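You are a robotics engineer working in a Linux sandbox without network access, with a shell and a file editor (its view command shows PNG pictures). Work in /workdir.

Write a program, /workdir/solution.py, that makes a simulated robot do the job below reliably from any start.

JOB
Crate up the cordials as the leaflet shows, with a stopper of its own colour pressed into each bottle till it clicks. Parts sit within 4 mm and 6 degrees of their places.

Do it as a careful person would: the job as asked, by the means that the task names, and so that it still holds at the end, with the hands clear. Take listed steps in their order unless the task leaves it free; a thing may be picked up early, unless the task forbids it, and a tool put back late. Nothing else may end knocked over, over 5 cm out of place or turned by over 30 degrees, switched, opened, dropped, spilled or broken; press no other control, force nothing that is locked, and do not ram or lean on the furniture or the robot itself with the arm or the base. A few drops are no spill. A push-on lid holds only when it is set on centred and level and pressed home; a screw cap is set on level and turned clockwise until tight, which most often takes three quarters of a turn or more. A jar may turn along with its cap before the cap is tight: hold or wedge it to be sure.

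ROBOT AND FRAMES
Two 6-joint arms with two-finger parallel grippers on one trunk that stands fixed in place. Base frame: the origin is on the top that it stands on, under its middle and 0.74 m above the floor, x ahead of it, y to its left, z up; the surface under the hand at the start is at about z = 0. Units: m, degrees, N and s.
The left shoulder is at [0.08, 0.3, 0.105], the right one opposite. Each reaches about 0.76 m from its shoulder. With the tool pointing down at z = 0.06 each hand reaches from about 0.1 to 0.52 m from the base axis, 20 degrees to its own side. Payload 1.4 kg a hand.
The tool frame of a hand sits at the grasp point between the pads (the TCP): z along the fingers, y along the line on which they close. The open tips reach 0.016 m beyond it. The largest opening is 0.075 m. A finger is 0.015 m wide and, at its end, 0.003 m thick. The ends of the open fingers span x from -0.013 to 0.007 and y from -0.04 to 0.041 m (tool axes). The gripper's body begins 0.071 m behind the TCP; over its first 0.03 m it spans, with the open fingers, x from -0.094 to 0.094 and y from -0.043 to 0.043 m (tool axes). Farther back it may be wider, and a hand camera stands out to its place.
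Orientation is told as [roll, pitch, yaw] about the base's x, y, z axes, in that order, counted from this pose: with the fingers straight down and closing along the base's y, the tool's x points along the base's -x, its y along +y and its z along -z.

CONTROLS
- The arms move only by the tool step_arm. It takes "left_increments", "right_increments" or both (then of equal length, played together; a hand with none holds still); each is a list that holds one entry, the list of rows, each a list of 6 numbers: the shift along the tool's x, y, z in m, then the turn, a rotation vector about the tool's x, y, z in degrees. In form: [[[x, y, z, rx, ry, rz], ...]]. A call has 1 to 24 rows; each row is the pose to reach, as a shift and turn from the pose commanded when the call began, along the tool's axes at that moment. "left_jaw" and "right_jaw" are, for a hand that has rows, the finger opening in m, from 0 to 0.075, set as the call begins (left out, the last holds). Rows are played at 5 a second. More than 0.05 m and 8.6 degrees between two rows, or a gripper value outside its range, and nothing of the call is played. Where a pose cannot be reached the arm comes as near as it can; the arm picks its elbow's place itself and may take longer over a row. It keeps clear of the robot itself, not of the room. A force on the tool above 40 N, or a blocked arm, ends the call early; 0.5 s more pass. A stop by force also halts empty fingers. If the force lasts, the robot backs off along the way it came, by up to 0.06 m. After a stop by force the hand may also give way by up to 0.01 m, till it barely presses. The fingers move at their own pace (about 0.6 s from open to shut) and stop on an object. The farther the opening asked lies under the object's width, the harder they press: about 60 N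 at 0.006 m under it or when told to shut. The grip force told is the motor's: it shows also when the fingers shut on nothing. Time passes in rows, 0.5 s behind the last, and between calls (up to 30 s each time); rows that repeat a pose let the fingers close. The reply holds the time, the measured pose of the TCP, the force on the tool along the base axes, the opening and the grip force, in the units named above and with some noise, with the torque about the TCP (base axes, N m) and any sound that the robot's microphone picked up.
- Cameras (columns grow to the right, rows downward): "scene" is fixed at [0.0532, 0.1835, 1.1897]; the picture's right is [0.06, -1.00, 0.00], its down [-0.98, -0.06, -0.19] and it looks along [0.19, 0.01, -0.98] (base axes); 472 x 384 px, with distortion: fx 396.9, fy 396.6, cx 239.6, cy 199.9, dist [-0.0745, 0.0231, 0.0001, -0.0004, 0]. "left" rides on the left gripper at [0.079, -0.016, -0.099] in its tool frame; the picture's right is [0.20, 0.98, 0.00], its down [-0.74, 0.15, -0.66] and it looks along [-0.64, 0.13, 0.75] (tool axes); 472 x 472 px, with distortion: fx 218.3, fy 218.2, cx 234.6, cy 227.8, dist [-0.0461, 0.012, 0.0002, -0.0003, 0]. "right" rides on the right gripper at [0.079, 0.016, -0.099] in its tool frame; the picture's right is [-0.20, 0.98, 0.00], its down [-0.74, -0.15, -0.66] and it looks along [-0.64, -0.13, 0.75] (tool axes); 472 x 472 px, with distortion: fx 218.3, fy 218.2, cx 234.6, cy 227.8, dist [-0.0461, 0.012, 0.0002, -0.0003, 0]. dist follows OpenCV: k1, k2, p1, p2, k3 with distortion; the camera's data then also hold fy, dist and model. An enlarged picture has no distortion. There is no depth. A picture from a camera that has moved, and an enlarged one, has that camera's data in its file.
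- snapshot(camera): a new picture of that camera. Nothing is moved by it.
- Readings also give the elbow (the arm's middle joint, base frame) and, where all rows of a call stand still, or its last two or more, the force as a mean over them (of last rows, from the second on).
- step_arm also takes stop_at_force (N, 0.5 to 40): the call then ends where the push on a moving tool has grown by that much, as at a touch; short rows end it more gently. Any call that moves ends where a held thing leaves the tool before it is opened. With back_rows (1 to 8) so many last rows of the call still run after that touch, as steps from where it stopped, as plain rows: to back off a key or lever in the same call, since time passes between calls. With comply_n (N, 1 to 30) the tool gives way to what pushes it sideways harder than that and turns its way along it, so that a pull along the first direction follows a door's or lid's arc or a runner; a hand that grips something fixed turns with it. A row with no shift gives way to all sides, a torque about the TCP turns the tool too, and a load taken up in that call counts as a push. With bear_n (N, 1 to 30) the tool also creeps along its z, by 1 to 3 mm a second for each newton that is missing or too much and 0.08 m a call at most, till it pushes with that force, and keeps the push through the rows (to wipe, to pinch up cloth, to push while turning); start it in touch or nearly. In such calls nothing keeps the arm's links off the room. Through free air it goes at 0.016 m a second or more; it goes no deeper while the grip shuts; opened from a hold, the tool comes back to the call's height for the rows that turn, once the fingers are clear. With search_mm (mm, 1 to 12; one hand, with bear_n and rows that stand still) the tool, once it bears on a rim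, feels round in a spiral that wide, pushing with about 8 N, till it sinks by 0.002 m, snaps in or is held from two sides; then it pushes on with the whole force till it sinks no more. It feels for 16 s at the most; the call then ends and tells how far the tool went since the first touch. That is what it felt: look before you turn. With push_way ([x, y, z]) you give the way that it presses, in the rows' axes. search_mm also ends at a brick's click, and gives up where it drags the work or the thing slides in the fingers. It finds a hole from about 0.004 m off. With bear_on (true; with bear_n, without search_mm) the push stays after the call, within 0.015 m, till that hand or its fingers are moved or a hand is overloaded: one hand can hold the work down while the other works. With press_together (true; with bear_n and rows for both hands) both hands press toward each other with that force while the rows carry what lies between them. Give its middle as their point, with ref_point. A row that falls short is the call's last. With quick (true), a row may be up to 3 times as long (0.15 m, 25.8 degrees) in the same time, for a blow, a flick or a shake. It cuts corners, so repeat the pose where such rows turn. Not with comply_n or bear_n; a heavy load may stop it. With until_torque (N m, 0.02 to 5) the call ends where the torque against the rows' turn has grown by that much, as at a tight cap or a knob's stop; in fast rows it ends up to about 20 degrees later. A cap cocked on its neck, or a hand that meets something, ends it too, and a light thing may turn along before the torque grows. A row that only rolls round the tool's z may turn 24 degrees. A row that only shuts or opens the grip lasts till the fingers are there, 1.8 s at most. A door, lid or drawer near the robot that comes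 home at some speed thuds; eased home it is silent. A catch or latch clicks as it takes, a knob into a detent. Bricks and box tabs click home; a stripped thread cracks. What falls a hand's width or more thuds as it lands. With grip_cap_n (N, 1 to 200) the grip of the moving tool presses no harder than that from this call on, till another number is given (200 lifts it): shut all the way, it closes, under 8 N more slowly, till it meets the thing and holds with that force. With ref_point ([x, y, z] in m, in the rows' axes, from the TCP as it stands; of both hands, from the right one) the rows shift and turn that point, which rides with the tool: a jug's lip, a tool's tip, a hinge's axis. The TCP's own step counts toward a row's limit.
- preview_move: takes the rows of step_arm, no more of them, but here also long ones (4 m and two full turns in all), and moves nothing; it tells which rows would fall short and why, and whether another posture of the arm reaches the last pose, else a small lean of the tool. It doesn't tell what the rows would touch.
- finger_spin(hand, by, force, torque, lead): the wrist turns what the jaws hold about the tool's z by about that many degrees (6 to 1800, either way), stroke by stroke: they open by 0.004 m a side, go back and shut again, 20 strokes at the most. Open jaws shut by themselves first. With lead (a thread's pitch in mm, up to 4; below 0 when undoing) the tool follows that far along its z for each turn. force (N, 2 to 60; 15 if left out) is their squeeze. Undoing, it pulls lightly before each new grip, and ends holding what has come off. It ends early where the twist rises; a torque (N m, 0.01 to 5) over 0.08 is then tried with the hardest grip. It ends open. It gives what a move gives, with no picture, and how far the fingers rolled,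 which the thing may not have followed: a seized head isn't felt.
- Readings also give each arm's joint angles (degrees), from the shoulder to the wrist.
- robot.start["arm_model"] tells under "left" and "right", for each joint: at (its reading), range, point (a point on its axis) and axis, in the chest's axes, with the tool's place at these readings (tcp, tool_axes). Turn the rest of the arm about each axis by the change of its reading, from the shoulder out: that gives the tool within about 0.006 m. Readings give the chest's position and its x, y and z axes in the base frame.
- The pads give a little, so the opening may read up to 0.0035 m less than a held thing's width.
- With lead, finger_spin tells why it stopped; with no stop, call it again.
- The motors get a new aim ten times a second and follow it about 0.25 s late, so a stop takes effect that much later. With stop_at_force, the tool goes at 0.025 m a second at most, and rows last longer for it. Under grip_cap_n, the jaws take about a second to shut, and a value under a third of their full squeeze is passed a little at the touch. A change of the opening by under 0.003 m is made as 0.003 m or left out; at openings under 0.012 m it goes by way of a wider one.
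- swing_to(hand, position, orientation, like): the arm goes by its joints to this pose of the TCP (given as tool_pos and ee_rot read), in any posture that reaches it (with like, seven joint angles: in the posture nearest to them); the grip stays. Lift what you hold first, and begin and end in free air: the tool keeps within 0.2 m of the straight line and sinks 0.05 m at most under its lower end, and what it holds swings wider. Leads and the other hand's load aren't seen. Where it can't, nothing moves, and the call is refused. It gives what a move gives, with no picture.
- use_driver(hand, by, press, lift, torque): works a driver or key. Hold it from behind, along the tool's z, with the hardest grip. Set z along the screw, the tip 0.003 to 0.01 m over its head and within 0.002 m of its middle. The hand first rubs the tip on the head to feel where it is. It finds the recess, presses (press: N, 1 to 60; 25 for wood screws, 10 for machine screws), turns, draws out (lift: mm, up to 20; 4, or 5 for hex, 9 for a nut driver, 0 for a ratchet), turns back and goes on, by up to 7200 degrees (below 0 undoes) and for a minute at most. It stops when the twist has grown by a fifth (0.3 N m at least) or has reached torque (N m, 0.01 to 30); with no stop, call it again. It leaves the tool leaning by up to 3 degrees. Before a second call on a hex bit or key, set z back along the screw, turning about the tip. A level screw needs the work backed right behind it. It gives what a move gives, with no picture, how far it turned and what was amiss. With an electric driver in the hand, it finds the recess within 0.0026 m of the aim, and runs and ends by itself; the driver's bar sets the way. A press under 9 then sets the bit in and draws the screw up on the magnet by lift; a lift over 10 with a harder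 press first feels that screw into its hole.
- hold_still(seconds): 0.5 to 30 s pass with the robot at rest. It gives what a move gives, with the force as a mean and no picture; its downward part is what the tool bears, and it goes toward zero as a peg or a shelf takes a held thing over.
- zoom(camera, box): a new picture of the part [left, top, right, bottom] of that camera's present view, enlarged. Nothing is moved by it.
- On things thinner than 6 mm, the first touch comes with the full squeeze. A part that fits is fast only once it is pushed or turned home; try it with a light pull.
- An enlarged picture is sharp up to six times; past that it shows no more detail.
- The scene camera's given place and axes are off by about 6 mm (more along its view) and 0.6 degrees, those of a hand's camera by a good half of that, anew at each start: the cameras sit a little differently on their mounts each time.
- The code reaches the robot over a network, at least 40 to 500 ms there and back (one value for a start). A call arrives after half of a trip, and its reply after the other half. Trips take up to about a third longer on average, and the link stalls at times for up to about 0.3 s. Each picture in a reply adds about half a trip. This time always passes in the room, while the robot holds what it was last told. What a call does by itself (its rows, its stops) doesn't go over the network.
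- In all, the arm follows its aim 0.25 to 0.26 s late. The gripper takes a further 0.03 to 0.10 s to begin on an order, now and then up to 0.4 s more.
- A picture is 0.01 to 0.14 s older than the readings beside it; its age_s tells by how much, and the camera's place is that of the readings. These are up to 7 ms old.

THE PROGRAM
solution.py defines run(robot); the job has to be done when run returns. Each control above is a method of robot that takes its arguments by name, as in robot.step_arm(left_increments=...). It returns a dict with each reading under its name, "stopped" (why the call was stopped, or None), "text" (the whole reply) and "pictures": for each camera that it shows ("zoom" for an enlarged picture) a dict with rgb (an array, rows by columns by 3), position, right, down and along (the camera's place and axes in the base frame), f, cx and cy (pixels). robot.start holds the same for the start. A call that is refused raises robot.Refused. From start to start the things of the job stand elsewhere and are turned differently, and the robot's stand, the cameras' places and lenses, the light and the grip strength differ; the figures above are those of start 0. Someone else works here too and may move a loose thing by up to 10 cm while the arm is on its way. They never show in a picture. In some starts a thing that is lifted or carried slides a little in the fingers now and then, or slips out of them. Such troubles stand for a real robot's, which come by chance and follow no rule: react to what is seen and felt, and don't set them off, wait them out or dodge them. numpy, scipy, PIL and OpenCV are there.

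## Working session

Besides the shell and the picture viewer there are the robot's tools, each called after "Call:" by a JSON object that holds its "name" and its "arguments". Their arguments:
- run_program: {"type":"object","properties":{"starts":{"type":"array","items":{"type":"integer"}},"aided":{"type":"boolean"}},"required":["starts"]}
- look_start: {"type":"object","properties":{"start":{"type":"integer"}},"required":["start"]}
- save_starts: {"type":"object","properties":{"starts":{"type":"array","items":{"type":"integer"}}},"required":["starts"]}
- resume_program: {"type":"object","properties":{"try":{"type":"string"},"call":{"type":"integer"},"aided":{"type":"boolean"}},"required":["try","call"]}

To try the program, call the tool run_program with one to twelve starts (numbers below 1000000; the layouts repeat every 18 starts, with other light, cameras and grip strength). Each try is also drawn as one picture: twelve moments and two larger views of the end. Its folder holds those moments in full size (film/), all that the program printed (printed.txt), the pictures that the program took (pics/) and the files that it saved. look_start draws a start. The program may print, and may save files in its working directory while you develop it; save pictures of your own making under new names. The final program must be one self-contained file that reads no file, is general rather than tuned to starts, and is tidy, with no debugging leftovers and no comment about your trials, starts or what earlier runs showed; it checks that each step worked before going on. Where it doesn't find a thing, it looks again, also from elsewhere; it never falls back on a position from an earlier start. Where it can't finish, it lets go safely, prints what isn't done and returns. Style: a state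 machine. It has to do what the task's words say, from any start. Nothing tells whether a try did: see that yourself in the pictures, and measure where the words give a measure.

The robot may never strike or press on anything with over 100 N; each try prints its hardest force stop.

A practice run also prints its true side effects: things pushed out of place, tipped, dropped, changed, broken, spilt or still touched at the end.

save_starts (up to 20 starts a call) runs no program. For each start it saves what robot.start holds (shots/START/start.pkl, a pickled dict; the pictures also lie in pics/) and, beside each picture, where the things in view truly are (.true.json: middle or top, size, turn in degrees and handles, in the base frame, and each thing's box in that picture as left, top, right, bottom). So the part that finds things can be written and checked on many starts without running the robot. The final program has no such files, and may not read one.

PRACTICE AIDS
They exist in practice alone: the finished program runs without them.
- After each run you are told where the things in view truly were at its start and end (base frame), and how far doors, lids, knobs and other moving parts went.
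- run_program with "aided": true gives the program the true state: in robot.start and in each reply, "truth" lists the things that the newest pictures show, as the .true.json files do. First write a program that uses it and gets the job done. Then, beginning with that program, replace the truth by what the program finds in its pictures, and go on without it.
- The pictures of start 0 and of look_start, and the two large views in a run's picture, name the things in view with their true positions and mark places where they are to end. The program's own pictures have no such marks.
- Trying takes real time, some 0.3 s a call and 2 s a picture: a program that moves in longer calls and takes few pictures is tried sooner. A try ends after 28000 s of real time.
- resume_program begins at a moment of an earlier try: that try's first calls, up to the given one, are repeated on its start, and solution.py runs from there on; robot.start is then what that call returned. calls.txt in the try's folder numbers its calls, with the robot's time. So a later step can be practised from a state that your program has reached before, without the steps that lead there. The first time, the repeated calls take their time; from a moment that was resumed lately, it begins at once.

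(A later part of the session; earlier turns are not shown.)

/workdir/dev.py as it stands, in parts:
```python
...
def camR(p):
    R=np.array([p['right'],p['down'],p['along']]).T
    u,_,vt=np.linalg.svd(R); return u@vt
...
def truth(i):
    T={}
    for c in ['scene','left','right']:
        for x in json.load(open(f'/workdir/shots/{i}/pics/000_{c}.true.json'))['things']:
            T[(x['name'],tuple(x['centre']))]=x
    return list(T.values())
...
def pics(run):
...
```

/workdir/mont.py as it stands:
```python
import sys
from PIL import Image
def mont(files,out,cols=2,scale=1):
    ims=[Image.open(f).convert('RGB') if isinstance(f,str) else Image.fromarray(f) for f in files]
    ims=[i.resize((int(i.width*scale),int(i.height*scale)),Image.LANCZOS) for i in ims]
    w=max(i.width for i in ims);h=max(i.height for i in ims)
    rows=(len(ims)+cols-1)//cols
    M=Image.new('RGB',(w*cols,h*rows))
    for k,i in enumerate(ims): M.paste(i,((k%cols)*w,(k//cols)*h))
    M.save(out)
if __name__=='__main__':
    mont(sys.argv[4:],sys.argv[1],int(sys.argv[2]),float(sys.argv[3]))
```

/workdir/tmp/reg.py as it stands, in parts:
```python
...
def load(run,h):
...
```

View /workdir/tmp/a.png

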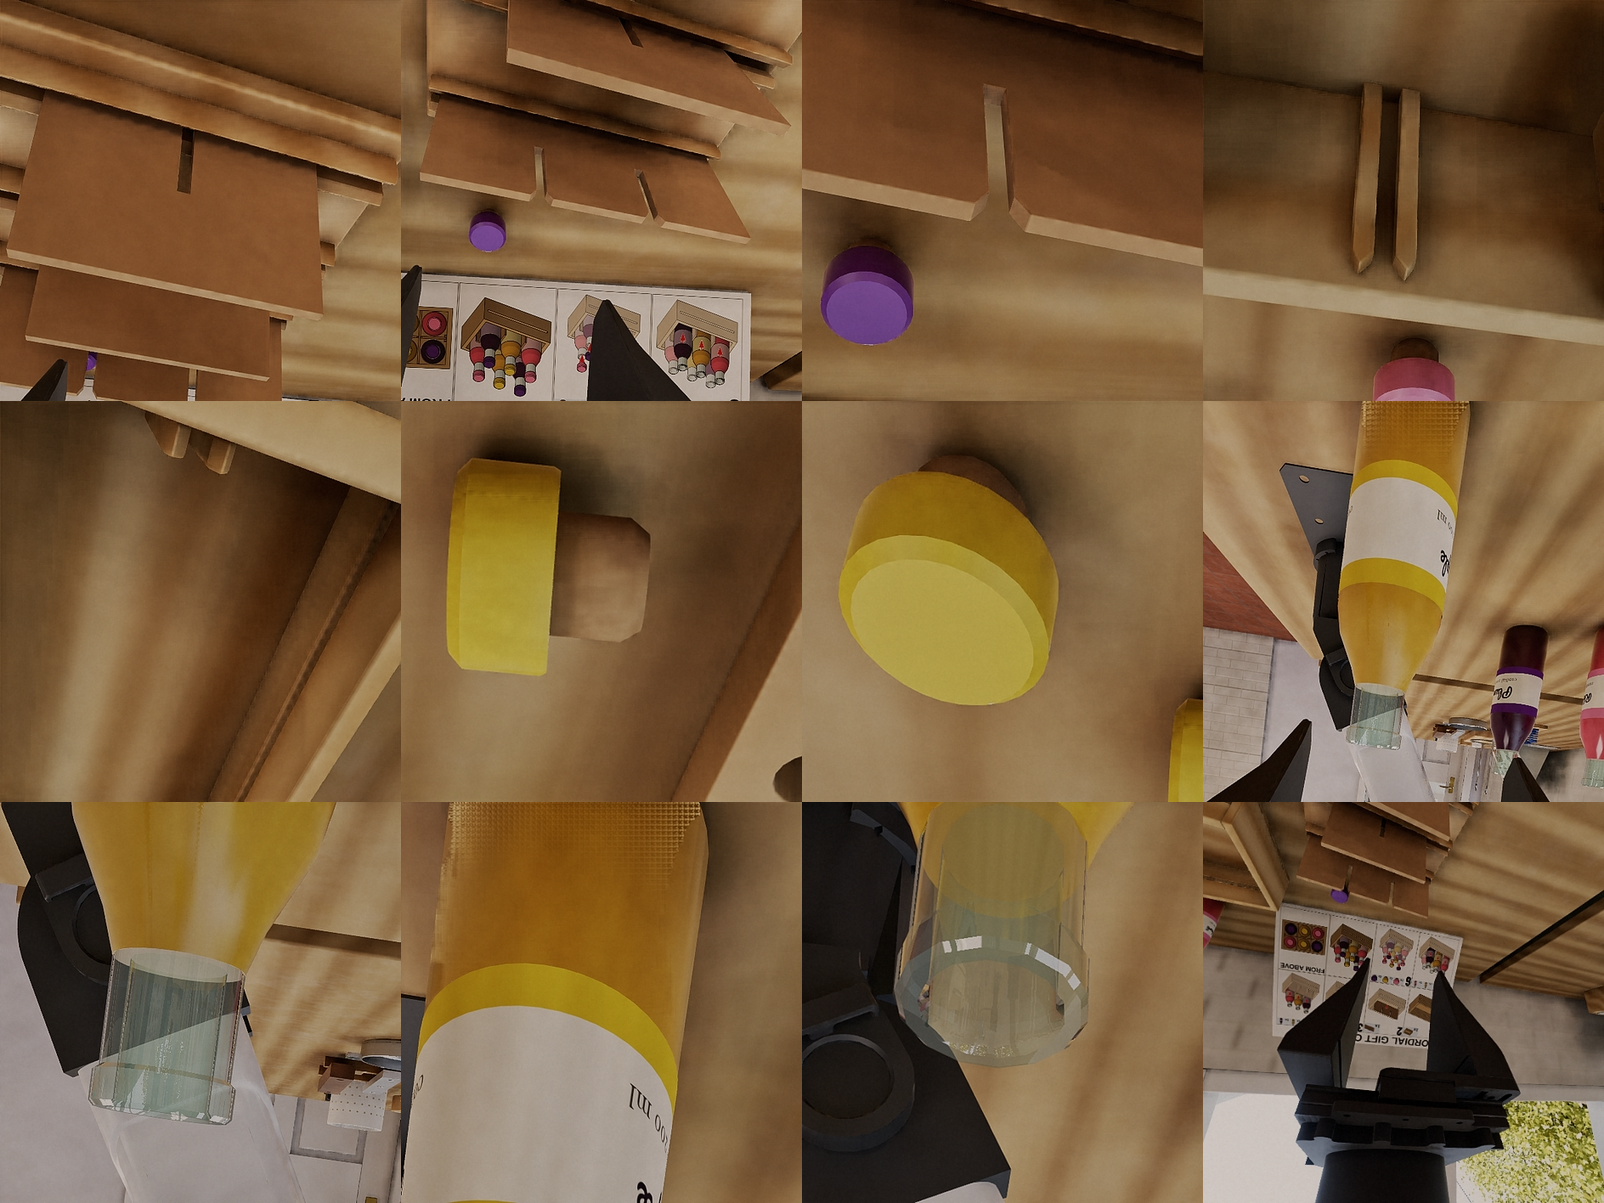

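View /workdir/tmp/b.png

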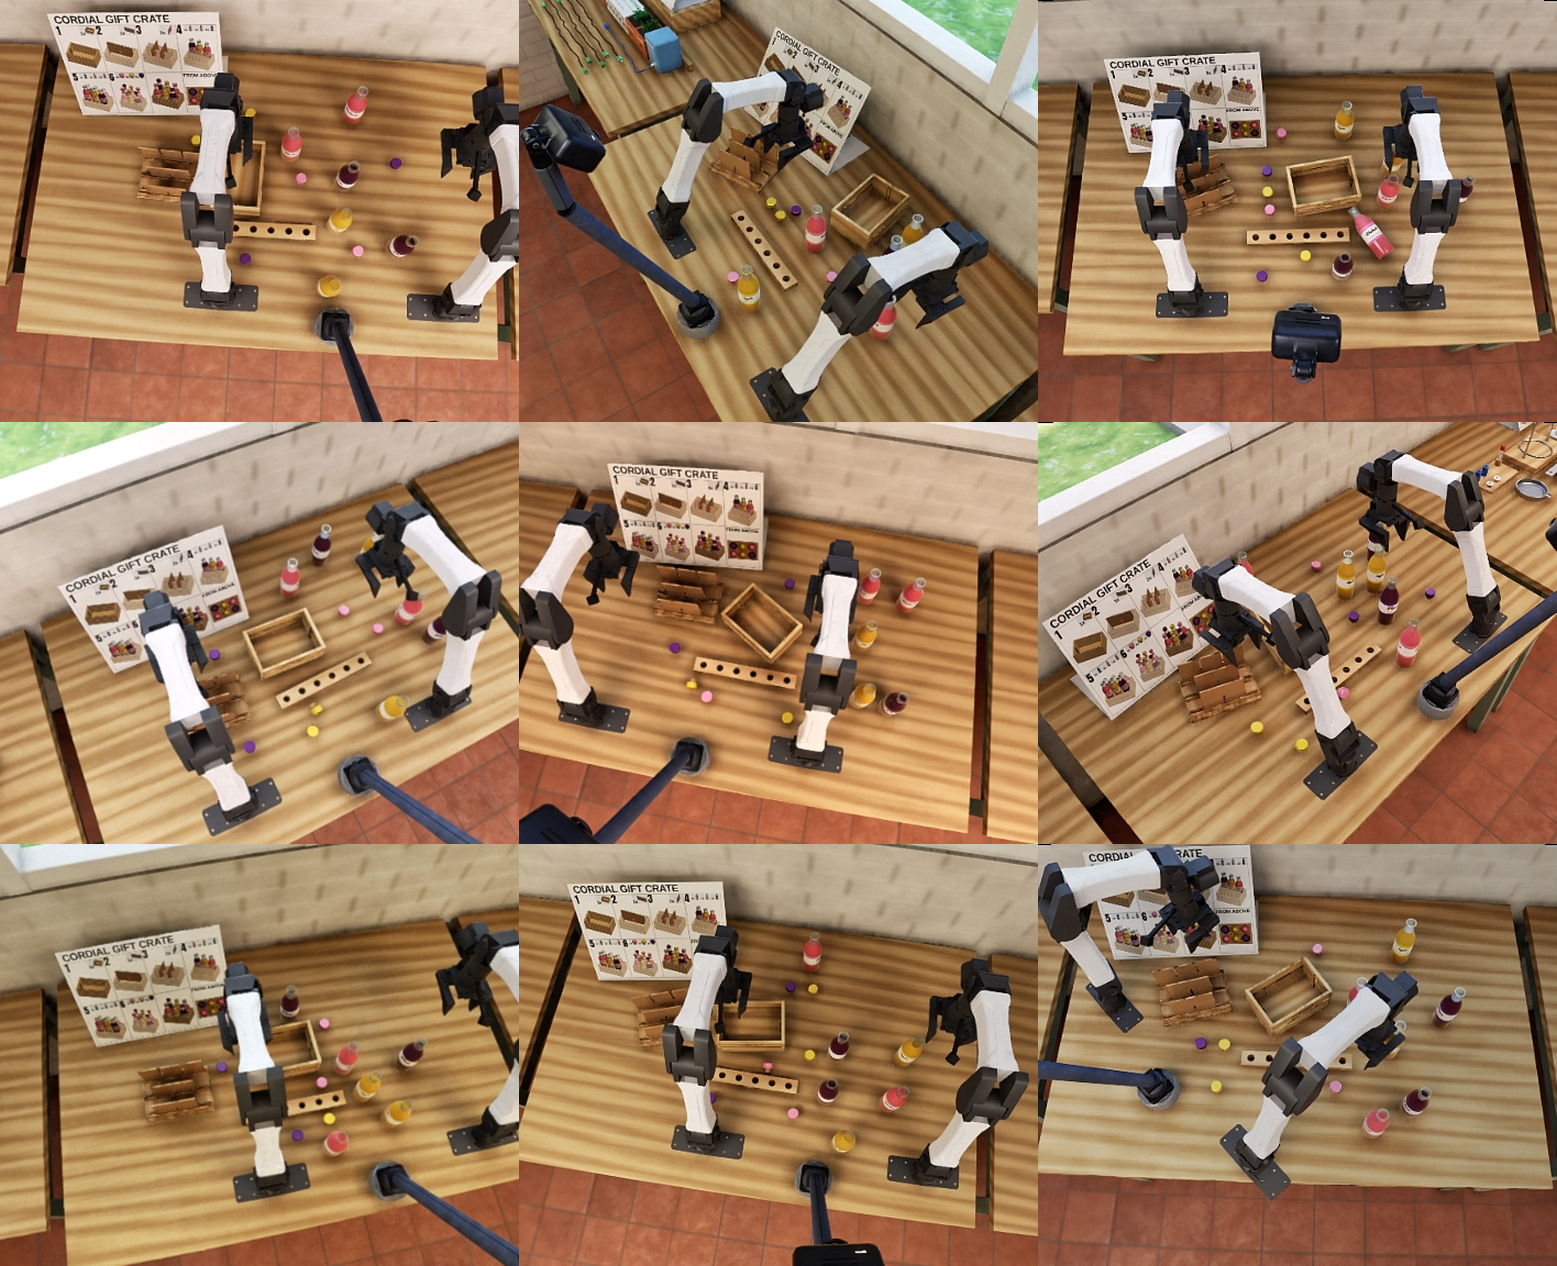

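View /workdir/tmp/c.png

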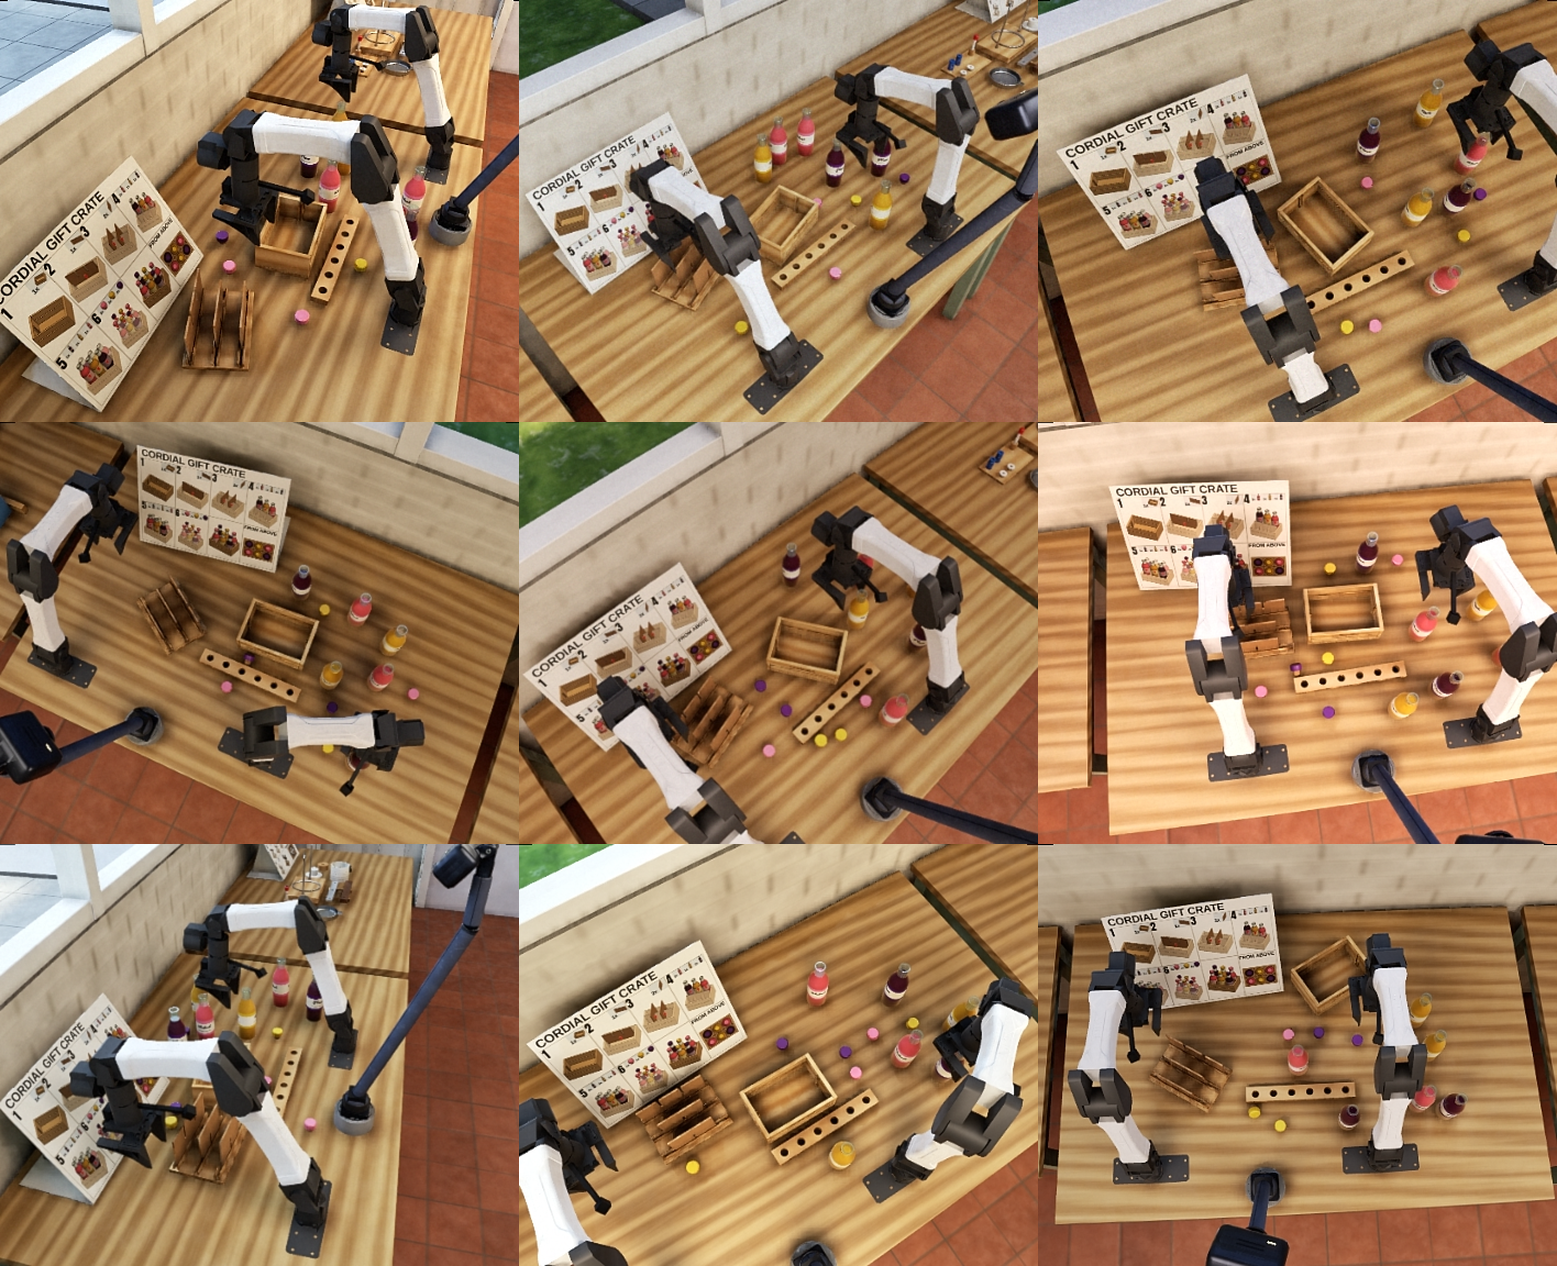

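```bash
cd /workdir && cat tmp/reg.py | head -50; cat tmp/e3.py | tail -22; ./py -c "
from dev import *
log,P=pics('005_start3')
r=log[0][2]
print({k:v for k,v in r.items() if k not in('pictures','text','arm_model','truth')})
print(r['arm_model']['left']); print(r['arm_model']['right']['range'])
p=P[0]; print({k:v for k,v in p.items() if k not in('rgb','r')})
p=P[1]; print({k:v for k,v in p.items() if k not in('rgb','r')})
print([ (n,kw) for n,kw,r in log[1:8]])
print(truth(2))
"
```

```text
from dev import *
sys.path.insert(0,'tmp')
from ed import *
from kin0 import *
from scipy.optimize import least_squares
def load(run,h):
    log,P=pics(run);bodies,Cs,Hs=pickle.load(open(f'tmp/{run}.pkl','rb'));o=0 if h=='left' else 36
    K=Kin(log[0][2],h);K.lim*=2;K.lim[2,0]=-1;D=[];qp=None
    for i in range(o,o+36):
        p=P[i];v=View(p);r=p['r'];Tt=pose(r[h+'_tool_pos'],from_rpy(r[h+'_ee_rot']));q=np.radians(np.array(r[h+'_joint angles'])[[0,1,3,4,5,6]])
        X=inv(Tt)@v.given
        q=K.ik(Tt[:3,3],Tt[:3,:3],q)
        pp,RR,Pt,A=K.chain(q)
        com=[(Pt[1]+Pt[2])/2,(Pt[2]+Pt[3])/2,Pt[4],Pt[5]+RR[:,2]*0.03];ms=[1.3,1.0,0.4,1.0];first=[1,2,3,5]
        tau=np.array([sum(m*9.81*A[j]@np.cross(c-Pt[j],[0,0,-1]) for c,m,f in zip(com,ms,first) if j<=f) for j in range(6)])
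        Ad=adjoint(Cs[i]);W=np.linalg.cholesky(np.linalg.inv(np.linalg.inv(Ad.T@Hs[i]@Ad*.5+1e-3*np.eye(6))+np.diag([.0003]*3+[.001]*3)**2)).T
        D.append(dict(q=q,X=X,C=Cs[i],W=W,tau=tau,dir=np.sign(q-qp) if qp is not None else 0*q));qp=q
    return K,D
terms=dict(off=(6,.05),he=(6,np.array([.003]*3+[.006]*3)),flex=(6,.02),back=(6,.01),gsign=(6,.02),base=(6,np.array([.003]*3+[.01]*3)),gain=(6,.03),tool=(6,np.array([.01]*3+[.05]*3)),sin=(12,.02),links=(6,.003))
def fit(K,D,use,verbose=True):
    sd=np.concatenate([np.ones(terms[u][0])*terms[u][1] for u in use]);idx=np.cumsum([0]+[terms[u][0] for u in use])
    def err(x):
        p={u:x[idx[i]:idx[i+1]] for i,u in enumerate(use)};z=np.zeros(6);E=[]
        for d in D:
            q=d['q']+p.get('off',z)+p.get('flex',z)*d['tau']+p.get('back',z)*d['dir']+p.get('gsign',z)*np.tanh(d['tau']/.05)+p.get('gain',z)*(d['q']-K.q0)
            if 'sin' in p: q=q+p['sin'][:6]*np.sin(2*d['q'])+p['sin'][6:]*np.cos(2*d['q'])
            b=pose([.06,.3*np.sign(K.pt[0,1]),0])
            T=b@twist(p.get('base',z))@inv(b)@pose(*K.fk(q))@twist(p.get('tool',z))@d['X']@twist(p.get('he',z))
            E.append(untwist(inv(T)@d['C']))
        return np.array(E),p
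    def f(x):
        E,_=err(x*sd);r=np.array([d['W']@e for d,e in zip(D,E)]);n=np.linalg.norm(r,axis=1,keepdims=True)
        return np.r_[(r/(1+(n/6)**2)**.25).ravel(),x]
    s=least_squares(f,np.zeros(len(sd)),method='lm',max_nfev=len(sd)*6);E,p=err(s.x*sd)
    print(use,'cost %.0f'%s.cost,'med mm',(np.median(np.abs(E[:,:3]),0)*1e3).round(2),'deg',(np.median(np.abs(E[:,3:]),0)/DEG).round(2))
    if verbose:
        for u,v in p.items(): print('     ',u,np.r_[v[:3]*1e3,v[3:]/DEG].round(2) if u in('he','base','tool') else (v/DEG).round(2))
    return E
if __name__=='__main__':
  for run,h in(('004_start3','left'),('004_start21','right')):
    K,D=load(run,h)
    fit(K,D,['off','he'])
    for e in ['flex','back','gsign','base','gain','tool','sin']: fit(K,D,['off','he',e],e in('flex','tool','back'))
        L.call('step_arm',**{h+'_increments':[[[0,0,-0.025,0,0,0]]]})
    h='left'
    L.go(h,[0.3,0.3,0.24],tool(0,30))
    def look(h,p,R,targets):
        L.go(h,p,R); pic=L.call('snapshot',camera=h)['pictures'][h]
        for X,half in targets: zoom_at(L,h,pic,X,half)
    look(h,[0.27,0.28,0.15],tool(-9,30),[([0.28,0.278,0.05],0.075)])
    L.go(h,[0.3,0.3,0.22],tool(0,30))
    look(h,[0.38,0.22,0.16],tool(-9,15),[([0.379,0.263,0.08],0.10),([0.375,0.233,0.08],0.04)])
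    L.go(h,[0.3,0.2,0.22],tool(-30,30))
    look(h,[0.40,0.02,0.13],tool(-92,15),[([0.398,-0.068,0.045],0.05),([0.404,0.104,0.06],0.04)])
    L.go(h,[0.3,0.2,0.22],tool(-30,30))
    look(h,[0.2,0.07,0.10],tool(-90,30),[([0.203,0.017,0.015],0.03),([0.151,0.053,0.015],0.03)])
    L.go(h,[0.2,0.1,0.22],tool(-70,30))
    look(h,[0.13,-0.08,0.17],tool(-100,55),[([0.111,-0.151,0.09],0.10),([0.111,-0.151,0.14],0.04),([0.111,-0.151,0.02],0.04)])
    L.go(h,[0.2,0.1,0.24],tool(-70,40))
    look(h,[0.12,-0.13,0.22],tool(-95,30),[([0.111,-0.151,0.155],0.03)])
    L.go(h,[0.2,0.1,0.24],tool(-70,40))
    L.go(h,[0.3,0.3,0.24],tool(0,30))
    for j in (0.05,0.03,0.015,0.0):
        L.call('step_arm',left_increments=[[[0]*6]],left_jaw=j); L.call('snapshot',camera=h)
    L.save()
{'stopped': None, 'time_s': 0.0, 'left_tool_pos': [0.3971, 0.2959, 0.1299], 'left_ee_rot': [-0.3, 0.4, 0.1], 'left_ft_force': [0.5, 0.3, -0.1], 'left_wrist_torque': [0.02, 0.0, -0.02], 'left_grip_width': 0.0751, 'left_grasp_force': 0.1, 'left_joint angles': [0.5, 25.0, 0.0, 72.9, 82.5, 89.7, 0.6], 'left_elbow': [0.192, 0.2988, 0.344], 'right_tool_pos': [0.3972, -0.296, 0.1248], 'right_ee_rot': [0.4, 0.8, -0.2], 'right_ft_force': [-0.1, -0.1, -0.4], 'right_wrist_torque': [-0.01, 0.0, -0.01], 'right_grip_width': 0.0751, 'right_grasp_force': 0.1, 'right_joint angles': [0.4, 25.4, 0.0, 73.6, 81.8, 89.6, 0.6], 'right_elbow': [0.1929, -0.299, 0.344], 'chest position': [0.0, -0.0, 0.1053], 'chest axes': [[1.0, 0.0, 0.0], [0.0, 1.0, 0.0], [0.0, 0.0, 1.0]]}
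{'at': [0.47, 25.05, 0.0, 72.88, 82.47, 89.68, 0.6], 'range': [[-148.0, 173.0], [-88.0, 118.0], [0.0, 0.0], [2.0, 175.0], [-88.0, 88.0], [2.0, 178.0], [-118.0, 118.0]], 'point': [[0.06, 0.3, -0.0409], [0.08, 0.2998, 0.0], [0.08, 0.2998, 0.0], [0.1918, 0.2989, 0.2392], [0.4427, 0.2968, 0.2649], [0.4817, 0.2965, 0.1906], [0.4419, 0.2967, 0.1556]], 'axis': [[0.0, 0.0, -1.0], [0.0083, 1.0, 0.0], [0.0, 0.0, 0.0], [0.0083, 1.0, 0.0], [0.0083, 1.0, 0.0], [0.9999, -0.0083, -0.0068], [0.0069, 0.0055, 1.0]], 'slides': [False, False, False, False, False, False, False], 'tcp': [0.397, 0.2958, 0.0249], 'tool_axes': [[-1.0, -0.0022, 0.0069], [-0.0023, 1.0, -0.0055], [-0.0069, -0.0055, -1.0]]}
[[-148.0, 173.0], [-88.0, 118.0], [0.0, 0.0], [2.0, 175.0], [-88.0, 88.0], [2.0, 178.0], [-118.0, 118.0]]
{'position': array([0.152 , 0.2833, 0.1989]), 'right': array([-0.0322,  0.9942, -0.1028]), 'down': array([0.3331, 0.1077, 0.9367]), 'along': array([ 0.9424, -0.0041, -0.3346]), 'f': 218.3, 'cx': 234.6, 'cy': 227.8, 'fy': 218.2, 'dist': array([-0.0461,  0.012 ,  0.0002, -0.0003,  0.    ]), 'model': 'radial', 'age_s': 0.077, 'cam': 'left', 'zoom': False}
{'position': array([0.152 , 0.2833, 0.1989]), 'right': array([-0.0321,  0.9942, -0.1028]), 'down': array([0.3332, 0.1076, 0.9367]), 'along': array([ 0.9423, -0.0042, -0.3347]), 'f': 511.4, 'cx': 217.4, 'cy': 537.1, 'age_s': 0.076, 'cam': 'left', 'zoom': True}
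[('step_arm', {'left_increments': [[[0, 0, -0.025, 0, 0, 0]]]}), ('step_arm', {'right_increments': [[[0, 0, -0.025, 0, 0, 0]]]}), ('swing_to', {'hand': 'left', 'position': [0.3, 0.3, 0.24], 'orientation': [0.0, -29.999999999999993, 0.0], 'like': [-0.0097264193800099, -19.055469930108643, 0.0, 95.5628589607021, 73.50022594714328, 89.99674980554784, -0.007002463765823169]}), ('swing_to', {'hand': 'left', 'position': [0.27, 0.28, 0.15], 'orientation': [7.951386703658792e-16, -29.999999999999993, -9.0], 'like': [4.464920838631558, -31.524421642629843, 0.0, 123.84146242541182, 57.76810920219642, 87.73586592161034, -3.9280059718568143]}), ('snapshot', {'camera': 'left'}), ('zoom', {'camera': 'left', 'box': [146, 8, 338, 200]}), ('swing_to', {'hand': 'left', 'position': [0.3, 0.3, 0.22], 'orientation': [0.0, -29.999999999999993, 0.0], 'like': [-0.009740325658142198, -20.905856769309047, 0.0, 101.70149729252417, 69.21197613808464, 89.99674445546631, -0.007014312212212725]})]
[{'name': 'cordial crate', 'centre': [0.388, -0.073, 0.037], 'size': [0.193, 0.13, 0.074], 'yaw': 99.0, 'tilt': 0, 'foot_top_z': [0.0, 0.074], 'box': [349, -14, 483, 217]}, {'name': 'long divider', 'centre': [0.439, 0.304, 0.055], 'size': [0.171, 0.004, 0.086], 'yaw': -70.0, 'tilt': 0, 'foot_top_z': [0.012, 0.098]}, {'name': 'short divider', 'centre': [0.345, 0.269, 0.055], 'size': [0.112, 0.004, 0.086], 'yaw': -70.0, 'tilt': 0, 'foot_top_z': [0.012, 0.098]}, {'name': 'short divider', 'centre': [0.392, 0.287, 0.055], 'size': [0.112, 0.004, 0.086], 'yaw': -70.0, 'tilt': 0, 'foot_top_z': [0.012, 0.098]}, {'name': 'plum cordial bottle', 'centre': [0.346, -0.46, 0.083], 'size': [0.052, 0.052, 0.165], 'yaw': 76.0, 'tilt': 0, 'foot_top_z': [0.0, 0.165], 'box': [-14, 104, 82, 219]}, {'name': 'apple cordial bottle',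 'centre': [0.576, -0.144, 0.083], 'size': [0.052, 0.052, 0.165], 'yaw': -29.0, 'tilt': 0, 'foot_top_z': [0.0, 0.165], 'box': [339, 230, 445, 373]}, {'name': 'rhubarb cordial bottle', 'centre': [0.351, -0.255, 0.083], 'size': [0.052, 0.052, 0.165], 'yaw': -6.0, 'tilt': 0, 'foot_top_z': [0.0, 0.165], 'box': [228, 49, 359, 205]}, {'name': 'rhubarb cordial bottle', 'centre': [0.25, -0.198, 0.026], 'size': [0.052, 0.052, 0.165], 'yaw': 115.0, 'tilt': 90, 'foot_top_z': [0.0, 0.052], 'box': [374, -19, 436, 19]}, {'name': 'apple cordial bottle', 'centre': [0.448, -0.277, 0.083], 'size': [0.052, 0.052, 0.165], 'yaw': -99.0, 'tilt': 0, 'foot_top_z': [0.0, 0.165], 'box': [229, 165, 295, 332]}, {'name': 'plum cordial bottle', 'centre': [0.141, -0.114, 0.083], 'size': [0.052, 0.052, 0.165], 'yaw': 48.0, 'tilt': 0, 'foot_top_z': [0.0, 0.165]}, {'name': 'purple stopper', 'centre': [0.447, 0.088, 0.015], 'size': [0.03, 0.03, 0.029], 'yaw': -89.0, 'tilt': 0, 'foot_top_z': [0.0, 0.029]}, {'name': 'yellow stopper', 'centre': [0.38, 0.087, 0.015], 'size': [0.03, 0.03, 0.029], 'yaw': -172.0, 'tilt': 0, 'foot_top_z': [0.0, 0.029]}, {'name': 'pink stopper', 'centre': [0.57, 0.044, 0.015], 'size': [0.03, 0.03, 0.029], 'yaw': 38.0, 'tilt': 0, 'foot_top_z': [0.0, 0.029]}, {'name': 'pink stopper', 'centre': [0.325, 0.082, 0.015], 'size': [0.03, 0.03, 0.029], 'yaw': 136.0, 'tilt': 0, 'foot_top_z': [0.0, 0.029]}, {'name': 'yellow stopper', 'centre': [0.185, -0.017, 0.015], 'size': [0.03, 0.03, 0.029], 'yaw': 134.0, 'tilt': 0, 'foot_top_z': [0.0, 0.029]}, {'name': 'purple stopper', 'centre': [0.13, 0.105, 0.015], 'size': [0.03, 0.03, 0.029], 'yaw': 98.0, 'tilt': 0, 'foot_top_z': [0.0, 0.029]}]
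```

```bash
cd /workdir && cat > src/geom.py <<'EOF'
import cv2
import numpy as np
from scipy import ndimage

# ---------------------------------------------------------------- geometry

UP = np.array([0.0, 0.0, 1.0])
DEG = np.pi / 180
TOOL_DOWN = np.diag([-1.0, 1.0, -1.0])


def norm(v):
    return np.linalg.norm(v, axis=-1)


def unit(v):
    v = np.asarray(v, float)
    return v / np.maximum(norm(v)[..., None], 1e-12)


def wrap(angle, period=2 * np.pi):
    return (angle + period / 2) % period - period / 2


def skew(v):
    return np.array([[0, -v[2], v[1]], [v[2], 0, -v[0]], [-v[1], v[0], 0.0]])


def rot(v):
    """Rotation matrix of a rotation vector."""
    return cv2.Rodrigues(np.array(v, float))[0]


def rotvec(R):
    v = np.array([R[2, 1] - R[1, 2], R[0, 2] - R[2, 0], R[1, 0] - R[0, 1]]) / 2
    s, c = norm(v), (np.trace(R) - 1) / 2
    if c < -0.99:
        return cv2.Rodrigues(np.ascontiguousarray(R))[0].ravel()
    return v if s < 1e-9 else v * np.arctan2(s, c) / s


def pose(p=(0, 0, 0), R=np.eye(3)):
    """Homogeneous matrix; p and R may be stacks."""
    p, R = np.asarray(p, float), np.asarray(R, float)
    T = np.zeros(np.broadcast_shapes(p.shape[:-1], R.shape[:-2]) + (4, 4))
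    T[..., :3, :3], T[..., :3, 3], T[..., 3, 3] = R, p, 1
    return T


def turn(axis, angle):
    """Pose (or stack of poses) turned about the axis with that number."""
    angle = np.asarray(angle, float)
    i, j = (axis + 1) % 3, (axis + 2) % 3
    T = np.zeros(angle.shape + (4, 4))
    T[..., axis, axis] = T[..., 3, 3] = 1
    T[..., i, i] = T[..., j, j] = np.cos(angle)
    T[..., j, i] = np.sin(angle)
    T[..., i, j] = -T[..., j, i]
    return T


def flat_pose(x, y, yaw=0.0, z=0.0):
    return pose(np.stack(np.broadcast_arrays(x, y, z), -1)) @ turn(2, yaw)


def lifted(T, height):
    return pose(np.multiply.outer(height, UP)) @ T


def inv(T):
    Rt = np.swapaxes(T[..., :3, :3], -1, -2)
    return pose(-(Rt @ T[..., :3, 3:])[..., 0], Rt)


def apply(T, X):
    """Moves the points X by one pose, or by each of a stack of poses."""
    if T.ndim == 2:
        return np.asarray(X, float) @ T[:3, :3].T + T[:3, 3]
    return np.asarray(X, float) @ np.swapaxes(T[..., :3, :3], -1, -2) + T[..., None, :3, 3]


def twist(x):
    """Pose of a small motion (shift, rotation vector)."""
    return pose(x[:3], rot(x[3:]))


def untwist(T):
    return np.r_[T[:3, 3], rotvec(T[:3, :3])]


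def adjoint(T):
    """Carries a small motion from the frame T into the frame that T is given in."""
    A = np.zeros((6, 6))
    A[:3, :3] = A[3:, 3:] = T[:3, :3]
    A[:3, 3:] = skew(T[:3, 3]) @ T[:3, :3]
    return A


def orthonormal(R):
    u, _, vt = np.linalg.svd(R)
    return u @ vt


def yaw_of(T):
    return np.arctan2(T[1, 0], T[0, 0])


def tilt_of(T):
    return np.arccos(np.clip(T[..., 2, 2], -1, 1))


def from_rpy(rpy):
    r, p, y = np.radians(rpy)
    return (turn(2, y) @ turn(1, p) @ turn(0, r))[:3, :3] @ TOOL_DOWN


def to_rpy(R):
    M = R @ TOOL_DOWN
    angles = np.arctan2(M[2, 1], M[2, 2]), -np.arcsin(np.clip(M[2, 0], -1, 1)), np.arctan2(M[1, 0], M[0, 0])
    return [float(a / DEG) for a in angles]


def tool_pose(p, heading, lean):
    """Tool at p, its fingers leaning from straight down toward a heading and closing level."""
    return pose(p) @ turn(2, heading) @ turn(1, -np.asarray(lean)) @ pose(R=TOOL_DOWN)


def spread(shift, angle):
    """Six standard deviations from one (or three) for the shift and one (or three) for the turn."""
    return np.r_[np.ones(3) * shift, np.ones(3) * angle]
EOF
cat > src/kin.py <<'EOF'
from geom import *

# ---------------------------------------------------------------- arm kinematics
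# Joint angles are counted about the axes below, from the posture with the upper arm upright and the fingers down.

HANDS = ("left", "right")
SIDE = {"left": 1, "right": -1}
OTHER = {"left": "right", "right": "left"}
JOINT_AXES = (2, 1, 1, 1, 0, 2)
JOINT_PLACES = np.array([[0, 0, 0], [0.02, 0, 0.105], [0, 0, 0.264], [0.245, 0, 0.06], [0, 0, -0.074], [0, 0, 0]])
WRIST_TO_TOOL = pose([-0.0439, 0, -0.1663], TOOL_DOWN)
READING_ZERO = np.array([0, 0, 90, 90, 90, 0])
READING_SIGN = {"left": np.array([-1, 1, 1, 1, 1, 1]), "right": np.array([1, 1, 1, 1, -1, -1])}
LOWEST = np.radians([-140, -88, -76, -88, -88, -118])
HIGHEST = np.radians([140, 118, 85, 88, 88, 118])
LINK_MASSES = ((1, 1.3, (0, 0, 0.13)), (2, 1.0, (0.12, 0, 0.03)), (3, 0.4, (0.04, 0, -0.074)), (5, 1.0, (0, 0, -0.065)))


def link_frames(foot, q):
    """Frames of the six links and of the tool, for one posture or a stack of them."""
    T, frames = foot, []
    for k, axis in enumerate(JOINT_AXES):
        link = turn(axis, q[..., k])
        link[..., :3, 3] = JOINT_PLACES[k]
        T = T @ link
        frames.append(T)
    return np.stack(frames + [T @ WRIST_TO_TOOL], -3)


def forward(foot, q):
    return link_frames(foot, q)[..., 6, :, :]


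def inverse(foot, T):
    """Joint angles for tool poses, limits aside; NaN where the arm is too short."""
    W = inv(foot) @ T @ inv(WRIST_TO_TOOL)
    swivel = np.arctan2(W[..., 1, 3], W[..., 0, 3])
    W = turn(2, -swivel) @ W
    pitch = np.arctan2(W[..., 0, 2], W[..., 2, 2])
    drop, upper = -JOINT_PLACES[4, 2], JOINT_PLACES[2, 2]
    fore, crook = norm(JOINT_PLACES[3]), np.arctan2(JOINT_PLACES[3, 0], JOINT_PLACES[3, 2])
    x = W[..., 0, 3] + drop * np.sin(pitch) - JOINT_PLACES[1, 0]
    z = W[..., 2, 3] + drop * np.cos(pitch) - JOINT_PLACES[1, 2]
    cosine = (x * x + z * z - upper ** 2 - fore ** 2) / (2 * upper * fore)
    bend = np.arccos(np.where(np.abs(cosine) < 0.99, cosine, np.nan))
    shoulder = np.arctan2(x, z) - np.arctan2(fore * np.sin(bend), upper + fore * np.cos(bend))
    elbow = bend - crook
    return np.stack([swivel, shoulder, elbow, wrap(pitch - shoulder - elbow),
                     -np.arcsin(np.clip(W[..., 1, 2], -1, 1)), np.arctan2(W[..., 1, 0], W[..., 1, 1])], -1)


def joint_twists(frames):
    """Motion in the base frame (shift at the origin, turn) for each joint, as six columns."""
    axes = np.array([frames[k, :3, axis] for k, axis in enumerate(JOINT_AXES)])
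    return np.r_[np.cross(frames[:6, :3, 3], axes).T, axes.T]


def joint_torques(frames, point, force):
    """Torque on each joint from a force at a point."""
    return joint_twists(frames).T @ np.r_[force, np.cross(point, force)]


def weight_torques(frames):
    torques = np.zeros(6)
    for link, mass, middle in LINK_MASSES:
        torques[:link + 1] += joint_torques(frames, apply(frames[link], middle), -9.81 * mass * UP)[:link + 1]
    return torques
EOF
cat > tmp/t.py <<'EOF'
from dev import *
import kin
from kin import *
from scipy.optimize import least_squares
D=[]
for run in ['004_start3','004_start21','007_start14']:
    try: log=pickle.load(open(f'runs/{run}/log.pkl','rb'))
    except Exception as e: print(e); continue
    for n,kw,r in log:
        if 'left_tool_pos' in r:
            for h in HANDS:
                if kw.get('hand',h)!=h: continue
                q=np.radians((np.array(r[h+'_joint angles'])[[0,1,3,4,5,6]]-READING_ZERO)*READING_SIGN[h])
                D.append((SIDE[h],q,pose(r[h+'_tool_pos'],from_rpy(r[h+'_ee_rot']))))
s,Q,T=[np.array(a) for a in zip(*D)]
def f(x):
    kin.JOINT_PLACES[1,[0,2]]=x[0:2];kin.JOINT_PLACES[2,2]=x[2];kin.JOINT_PLACES[3,[0,2]]=x[3:5];kin.JOINT_PLACES[4,2]=x[5];kin.WRIST_TO_TOOL[:3,3]=x[6:9]
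    F=forward(flat_pose(x[9]+0*s,x[10]*s),Q)
    return (F[:,:3,3]-T[:,:3,3]).ravel()*1e3
x0=np.array([.02,.105,.264,.245,.06,-.074,-.0439,0,-.1663,.06,.3])
print(len(D),f(x0).std()); r=least_squares(f,x0); print(r.x.round(5),r.fun.std(), r.fun.reshape(-1,3).mean(0))
f(x0)
q=inverse(flat_pose(.06+0*s,.3*s),T); print(np.nanmean((q-Q)/DEG,0),np.nanstd((q-Q)/DEG,0),np.isnan(q).sum())
for run in ['004_start3','004_start21','004_start39']:
  log,P=pics(run)
  for h in HANDS:
    X=[]
    for p in P:
        if p['cam']==h:
            r=p['r'];X.append(untwist(inv(pose(r[h+'_tool_pos'],from_rpy(r[h+'_ee_rot'])))@pose(p['position'],camR(p))))
    print(h,np.mean(X,0),np.std(X,0))
EOF
./py tmp/t.py
```

```text
361 0.22196826631171854
[ 0.02    0.105   0.264   0.2451  0.06   -0.074  -0.044  -0.     -0.1663  0.06    0.3001] 0.2157295519907439 [0.     0.0028 0.    ]
[-0.0038 -0.0145  0.0251 -0.0031 -0.0031  0.0027] [0.0423 0.051  0.0701 0.062  0.0469 0.0454] 0
left [ 0.0796 -0.0154 -0.0991 -0.5991 -0.4884  1.3048] [0.0008 0.0006 0.0005 0.0024 0.0023 0.0021]
right [ 0.0797  0.0168 -0.0998 -0.5143 -0.6325  1.6905] [0.0008 0.0006 0.0005 0.0022 0.0033 0.0019]
left [ 0.0799 -0.0154 -0.0994 -0.5988 -0.4887  1.304 ] [0.0008 0.0005 0.0006 0.0022 0.0022 0.0019]
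right [ 0.0798  0.0165 -0.1    -0.5146 -0.6322  1.69  ] [0.0005 0.0005 0.0004 0.0023 0.0019 0.0016]
left [ 0.0798 -0.0172 -0.0993 -0.5992 -0.4872  1.3034] [0.0008 0.0005 0.0005 0.0018 0.0019 0.0019]
right [ 0.0788  0.0156 -0.0994 -0.5149 -0.6315  1.6895] [0.0008 0.0006 0.0005 0.0025 0.0026 0.0029]
```

```bash
cd /workdir && cat > tmp/t.py <<'EOF'
from dev import *
from kin import *
from scipy.optimize import least_squares
def W_of(C,H):
    Ad=adjoint(C);return np.linalg.cholesky(np.linalg.inv(np.linalg.inv(Ad.T@H@Ad*.5+1e-3*np.eye(6))+np.diag([.0003]*3+[.001]*3)**2)).T
for run in ['004_start3','004_start21','004_start39']:
  log,P=pics(run);bodies,Cs,Hs=pickle.load(open(f'tmp/{run}.pkl','rb'))
  for h,o in(('left',0),('right',36)):
    foot=flat_pose(.06,.3*SIDE[h])
    Tt=np.array([pose(p['r'][h+'_tool_pos'],from_rpy(p['r'][h+'_ee_rot'])) for p in P[o:o+36]]);G=np.array([pose(p['position'],camR(p)) for p in P[o:o+36]])
    X=inv(Tt)@G; X0=twist(np.mean([untwist(x) for x in X],0)); Ws=[W_of(C,H) for C,H in zip(Cs[o:o+36],Hs[o:o+36])]
    if run=='004_start3' and h=='left':
        for k in range(8): print((untwist(inv(X0)@X[k])*[1e3,1e3,1e3,57.3,57.3,57.3]).round(2),(inverse(foot,G[k]@inv(X0))/DEG-inverse(foot,Tt[k])/DEG).round(2))
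    for name,T in(('reading',Tt),('given',G@inv(X0))):
        q=inverse(foot,T); ok=~np.isnan(q).any(1); q=np.nan_to_num(q); F=link_frames(foot,q); tau=np.array([weight_torques(f) for f in F]); d=np.sign(np.diff(q,axis=0,prepend=q[:1]))
        sd=np.r_[[.05]*6,[.02]*6,[.01]*6,spread(.005,.01),spread(.003,.006)]
        def err(x):
            C=forward(foot@twist(x[18:24]),q+x[:6]+x[6:12]*tau+x[12:18]*d)@X0@twist(x[24:])
            return np.array([untwist(inv(a)@b) for a,b in zip(C,Cs[o:o+36])])
        def f(x):
            r=np.array([w@e for w,e in zip(Ws,err(x*sd))])[ok];n=norm(r)[:,None]
            return np.r_[(r/(1+(n/6)**2)**.25).ravel(),x]
        s=least_squares(f,np.zeros(30),method='lm',max_nfev=250);x=s.x*sd;E=err(x)
        print(run,h,name,'cost %.0f'%s.cost,(np.median(abs(E),0)*[1e3,1e3,1e3,57.3,57.3,57.3]).round(2),'off',(x[:6]/DEG).round(1),'flex',(x[6:12]/DEG).round(2),'back',(x[12:18]/DEG).round(2),'base',(x[18:21]*1e3).round(),(x[21:24]/DEG).round(1),'he',(x[24:27]*1e3).round(1),(x[27:]/DEG).round(1))
EOF
./py tmp/t.py
```

```text
[-0.96  0.64 -0.09  0.1  -0.27 -0.04] [-0.11  0.23 -0.43  0.16 -0.19 -0.05]
[-0.17 -0.23  0.3   0.04 -0.09  0.05] [-0.05  0.05  0.06 -0.07 -0.03 -0.04]
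[-0.12 -0.89 -1.01 -0.15 -0.02  0.05] [ 0.22 -0.32  0.29 -0.04 -0.15 -0.23]
[-0.52  0.28 -0.01 -0.02 -0.13 -0.04] [-0.11  0.07 -0.13  0.01 -0.04  0.01]
[ 0.23 -0.99  0.08  0.05 -0.13 -0.21] [ 0.21 -0.18  0.36 -0.27 -0.36 -0.11]
[-0.2   0.26  0.55  0.03  0.04  0.01] [ 0.05  0.15 -0.15  0.04 -0.01 -0.02]
[ 0.25 -0.25  0.71  0.07  0.17  0.08] [ 0.09  0.12  0.03  0.    0.06 -0.02]
[ 0.52  0.16 -0.27  0.1  -0.01  0.04] [ 0.05 -0.05  0.01  0.09 -0.08 -0.06]
004_start3 left reading cost 165 [0.68 0.85 0.48 0.12 0.12 0.11] off [-1.   0.5 -2.1 -0.6  3.9  1.6] flex [0.   0.05 0.31 0.3  0.41 0.  ] back [-0.05  0.05  0.07  0.01 -0.01 -0.02] base [-3. -3. -0.] [-0.4 -0.6 -0. ] he [-2.5  4.1  2.7] [0.1 0.1 0.1]
004_start3 left given cost 97 [0.81 0.76 0.52 0.11 0.11 0.08] off [-1.   0.6 -1.6 -0.5  4.   1.5] flex [0.   0.03 0.2  0.27 0.9  0.  ] back [-0.11  0.01 -0.   -0.01 -0.02 -0.06] base [-4. -4.  1.] [-0.4 -0.6 -0. ] he [-1.2  3.5  3.4] [0.1 0.1 0. ]
004_start3 right reading cost 165 [0.88 1.2  0.57 0.24 0.1  0.09] off [ 0.3  0.5 -1.6  2.  -1.9 -1. ] flex [0.   0.03 0.26 0.26 1.16 0.  ] back [-0.08 -0.02  0.05  0.    0.01 -0.02] base [ 9.  2. -3.] [ 0.1 -0.8  0. ] he [1.3 1.4 2.1] [-0.4  0.2  0.2]
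004_start3 right given cost 74 [0.73 1.24 0.47 0.21 0.1  0.07] off [ 0.2  0.6 -1.1  1.8 -1.8 -1. ] flex [0.   0.01 0.2  0.31 0.92 0.  ] back [-0.15 -0.02 -0.01 -0.01 -0.06 -0.05] base [10.  2. -3.] [ 0.2 -0.9  0. ] he [1.7 1.4 1.2] [-0.4  0.2  0.1]
004_start21 left reading cost 142 [0.78 0.71 0.39 0.1  0.11 0.11] off [-1.1  0.7 -2.  -0.5  3.9  1.4] flex [0.   0.04 0.29 0.24 1.05 0.  ] back [-0.09  0.    0.04  0.   -0.06 -0.05] base [-3. -2. -0.] [-0.4 -0.9 -0. ] he [1.8 0.3 3.7] [-0.   0.3  0.2]
004_start21 left given cost 69 [0.55 0.69 0.43 0.12 0.09 0.08] off [-1.   0.4 -1.3 -0.7  4.1  1.3] flex [0.   0.05 0.2  0.25 0.91 0.  ] back [-0.11 -0.02 -0.02 -0.02 -0.04 -0.09] base [-4. -4.  1.] [-0.3 -0.8 -0. ] he [2.8 0.2 2.9] [0.  0.3 0.1]
004_start21 right reading cost 231 [0.4  0.63 0.37 0.15 0.09 0.06] off [ 0.1  0.5 -0.4  1.7 -1.7 -1. ] flex [0.   0.02 0.14 0.12 0.77 0.  ] back [-0.08  0.01  0.04 -0.   -0.05 -0.04] base [10.  2. -1.] [ 0.1 -0.9  0. ] he [-0.2 -0.9 -4.7] [-0.2 -0.2 -0.1]
004_start21 right given cost 182 [0.5  0.65 0.34 0.1  0.07 0.06] off [ 0.1  0.6 -1.2  2.  -1.8 -1. ] flex [0.   0.02 0.24 0.09 0.65 0.  ] back [-0.13 -0.01 -0.   -0.02 -0.07 -0.07] base [11.  3. -2.] [ 0.2 -1.   0. ] he [-0.5 -1.  -5.5] [-0.1 -0.1 -0.1]
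004_start39 left reading cost 135 [0.66 0.71 0.45 0.08 0.06 0.12] off [-1.   0.4 -0.5 -1.   4.   1.8] flex [0.   0.05 0.09 0.38 0.91 0.  ] back [-0.1  -0.01  0.03  0.   -0.05 -0.06] base [-3. -3.  1.] [-0.3 -0.8 -0. ] he [1.6 2.3 1.2] [0.2 0.2 0.1]
004_start39 left given cost 73 [0.7  0.82 0.38 0.12 0.08 0.08] off [-1.   0.6 -1.4 -0.6  4.1  1.8] flex [0.   0.04 0.19 0.3  1.18 0.  ] back [-0.14 -0.02 -0.01 -0.02 -0.04 -0.08] base [-3. -3.  1.] [-0.4 -0.8 -0. ] he [1.3 1.  1.4] [0.2 0.1 0. ]
004_start39 right reading cost 278 [0.61 1.06 0.55 0.15 0.11 0.13] off [ 0.1  0.3 -2.6  2.3 -1.6 -1.1] flex [ 0.    0.03  0.49 -0.04  1.15  0.  ] back [-0.07 -0.04  0.03  0.   -0.03  0.07] base [10.  1. -3.] [ 0.1 -1.   0. ] he [ 1.2 -1.4  6.5] [ 0.2 -0.2 -0.2]
004_start39 right given cost 195 [0.64 1.03 0.44 0.16 0.08 0.08] off [ 0.2  0.2 -0.6  1.6 -1.8 -1.1] flex [0.   0.03 0.18 0.28 0.84 0.  ] back [-0.15 -0.03  0.   -0.02 -0.04 -0.06] base [ 9.  2. -1.] [-0.  -0.9  0. ] he [-0.4 -0.7  5.9] [ 0.1 -0.1 -0.1]
```

```bash
cd /workdir && cat tmp/e4.py | tail -22; ./py -c "
from dev import *
log,P=pics('006_start21')
print([(i,p['cam'],p['zoom']) for i,p in enumerate(P)])
mont([p['rgb'] for p in P][:12],'tmp/a.png',4,0.8)
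for i in (0,9,17): print([(x['name'],x['centre'],x['size'],x['yaw'],x['tilt']) for x in truth(i) if x['name'] in('leaflet','divider rack','stopper block')])
"
```

```text
    return L.call('zoom',camera=cam,box=[int(max(0,u-h)),int(max(0,v-h)),int(min(W,u+h)),int(min(H,v+h))])
def run(robot):
    L=Lab(robot); sc=robot.start['pictures']['scene']
    for h,sg in(('left',1),('right',-1)):
        L.call('step_arm',**{h+'_increments':[[[0,0,-0.025,0,0,0]]]})
    h='left'
    L.go(h,[0.3,0.3,0.24],tool(0,30))
    for jaw in (0.075,0.03):
      L.call('step_arm',left_increments=[[[0]*6]],left_jaw=jaw)
      for sp in (0,45,90,-90):
        p=np.array([0.42,-0.0,0.3]);R=tool(-40,80,sp)
        L.go(h,p,R); zoom_at(L,'scene',sc,p+R@[0,0,-0.07],0.13)
    L.go(h,[0.36,0.1,0.16],tool(-30,25))
    np.set_printoptions(precision=1,suppress=True)
    p0,R0_=L.pose(h)
    for d in [[1,0,0]]*5+[[-1,0,0]]*5+[[0,1,0]]*5+[[0,-1,0]]*5+[[0,0,1]]*5+[[0,0,-1]]*5:
        p1,R1=L.pose(h);t=L.r['time_s']
        L.call('step_arm',left_increments=[[list(R1.T@np.array(d)*0.001)+[0,0,0]]])
        print(d,(L.pose(h)[0]-p0)*1e3,Rot.from_matrix(L.pose(h)[1]@R0_.T).as_rotvec(degrees=True),L.r['left_ft_force'],round(L.r['time_s']-t,1))
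    for i in range(2):
        L.call('hold_still',seconds=1);print((L.pose(h)[0]-p0)*1e3,L.r['left_mean force'])
    L.save()
[(0, 'scene', True), (1, 'scene', True), (2, 'scene', True), (3, 'scene', True), (4, 'scene', True), (5, 'scene', True), (6, 'scene', True), (7, 'scene', True)]
[]
[]
[]
```

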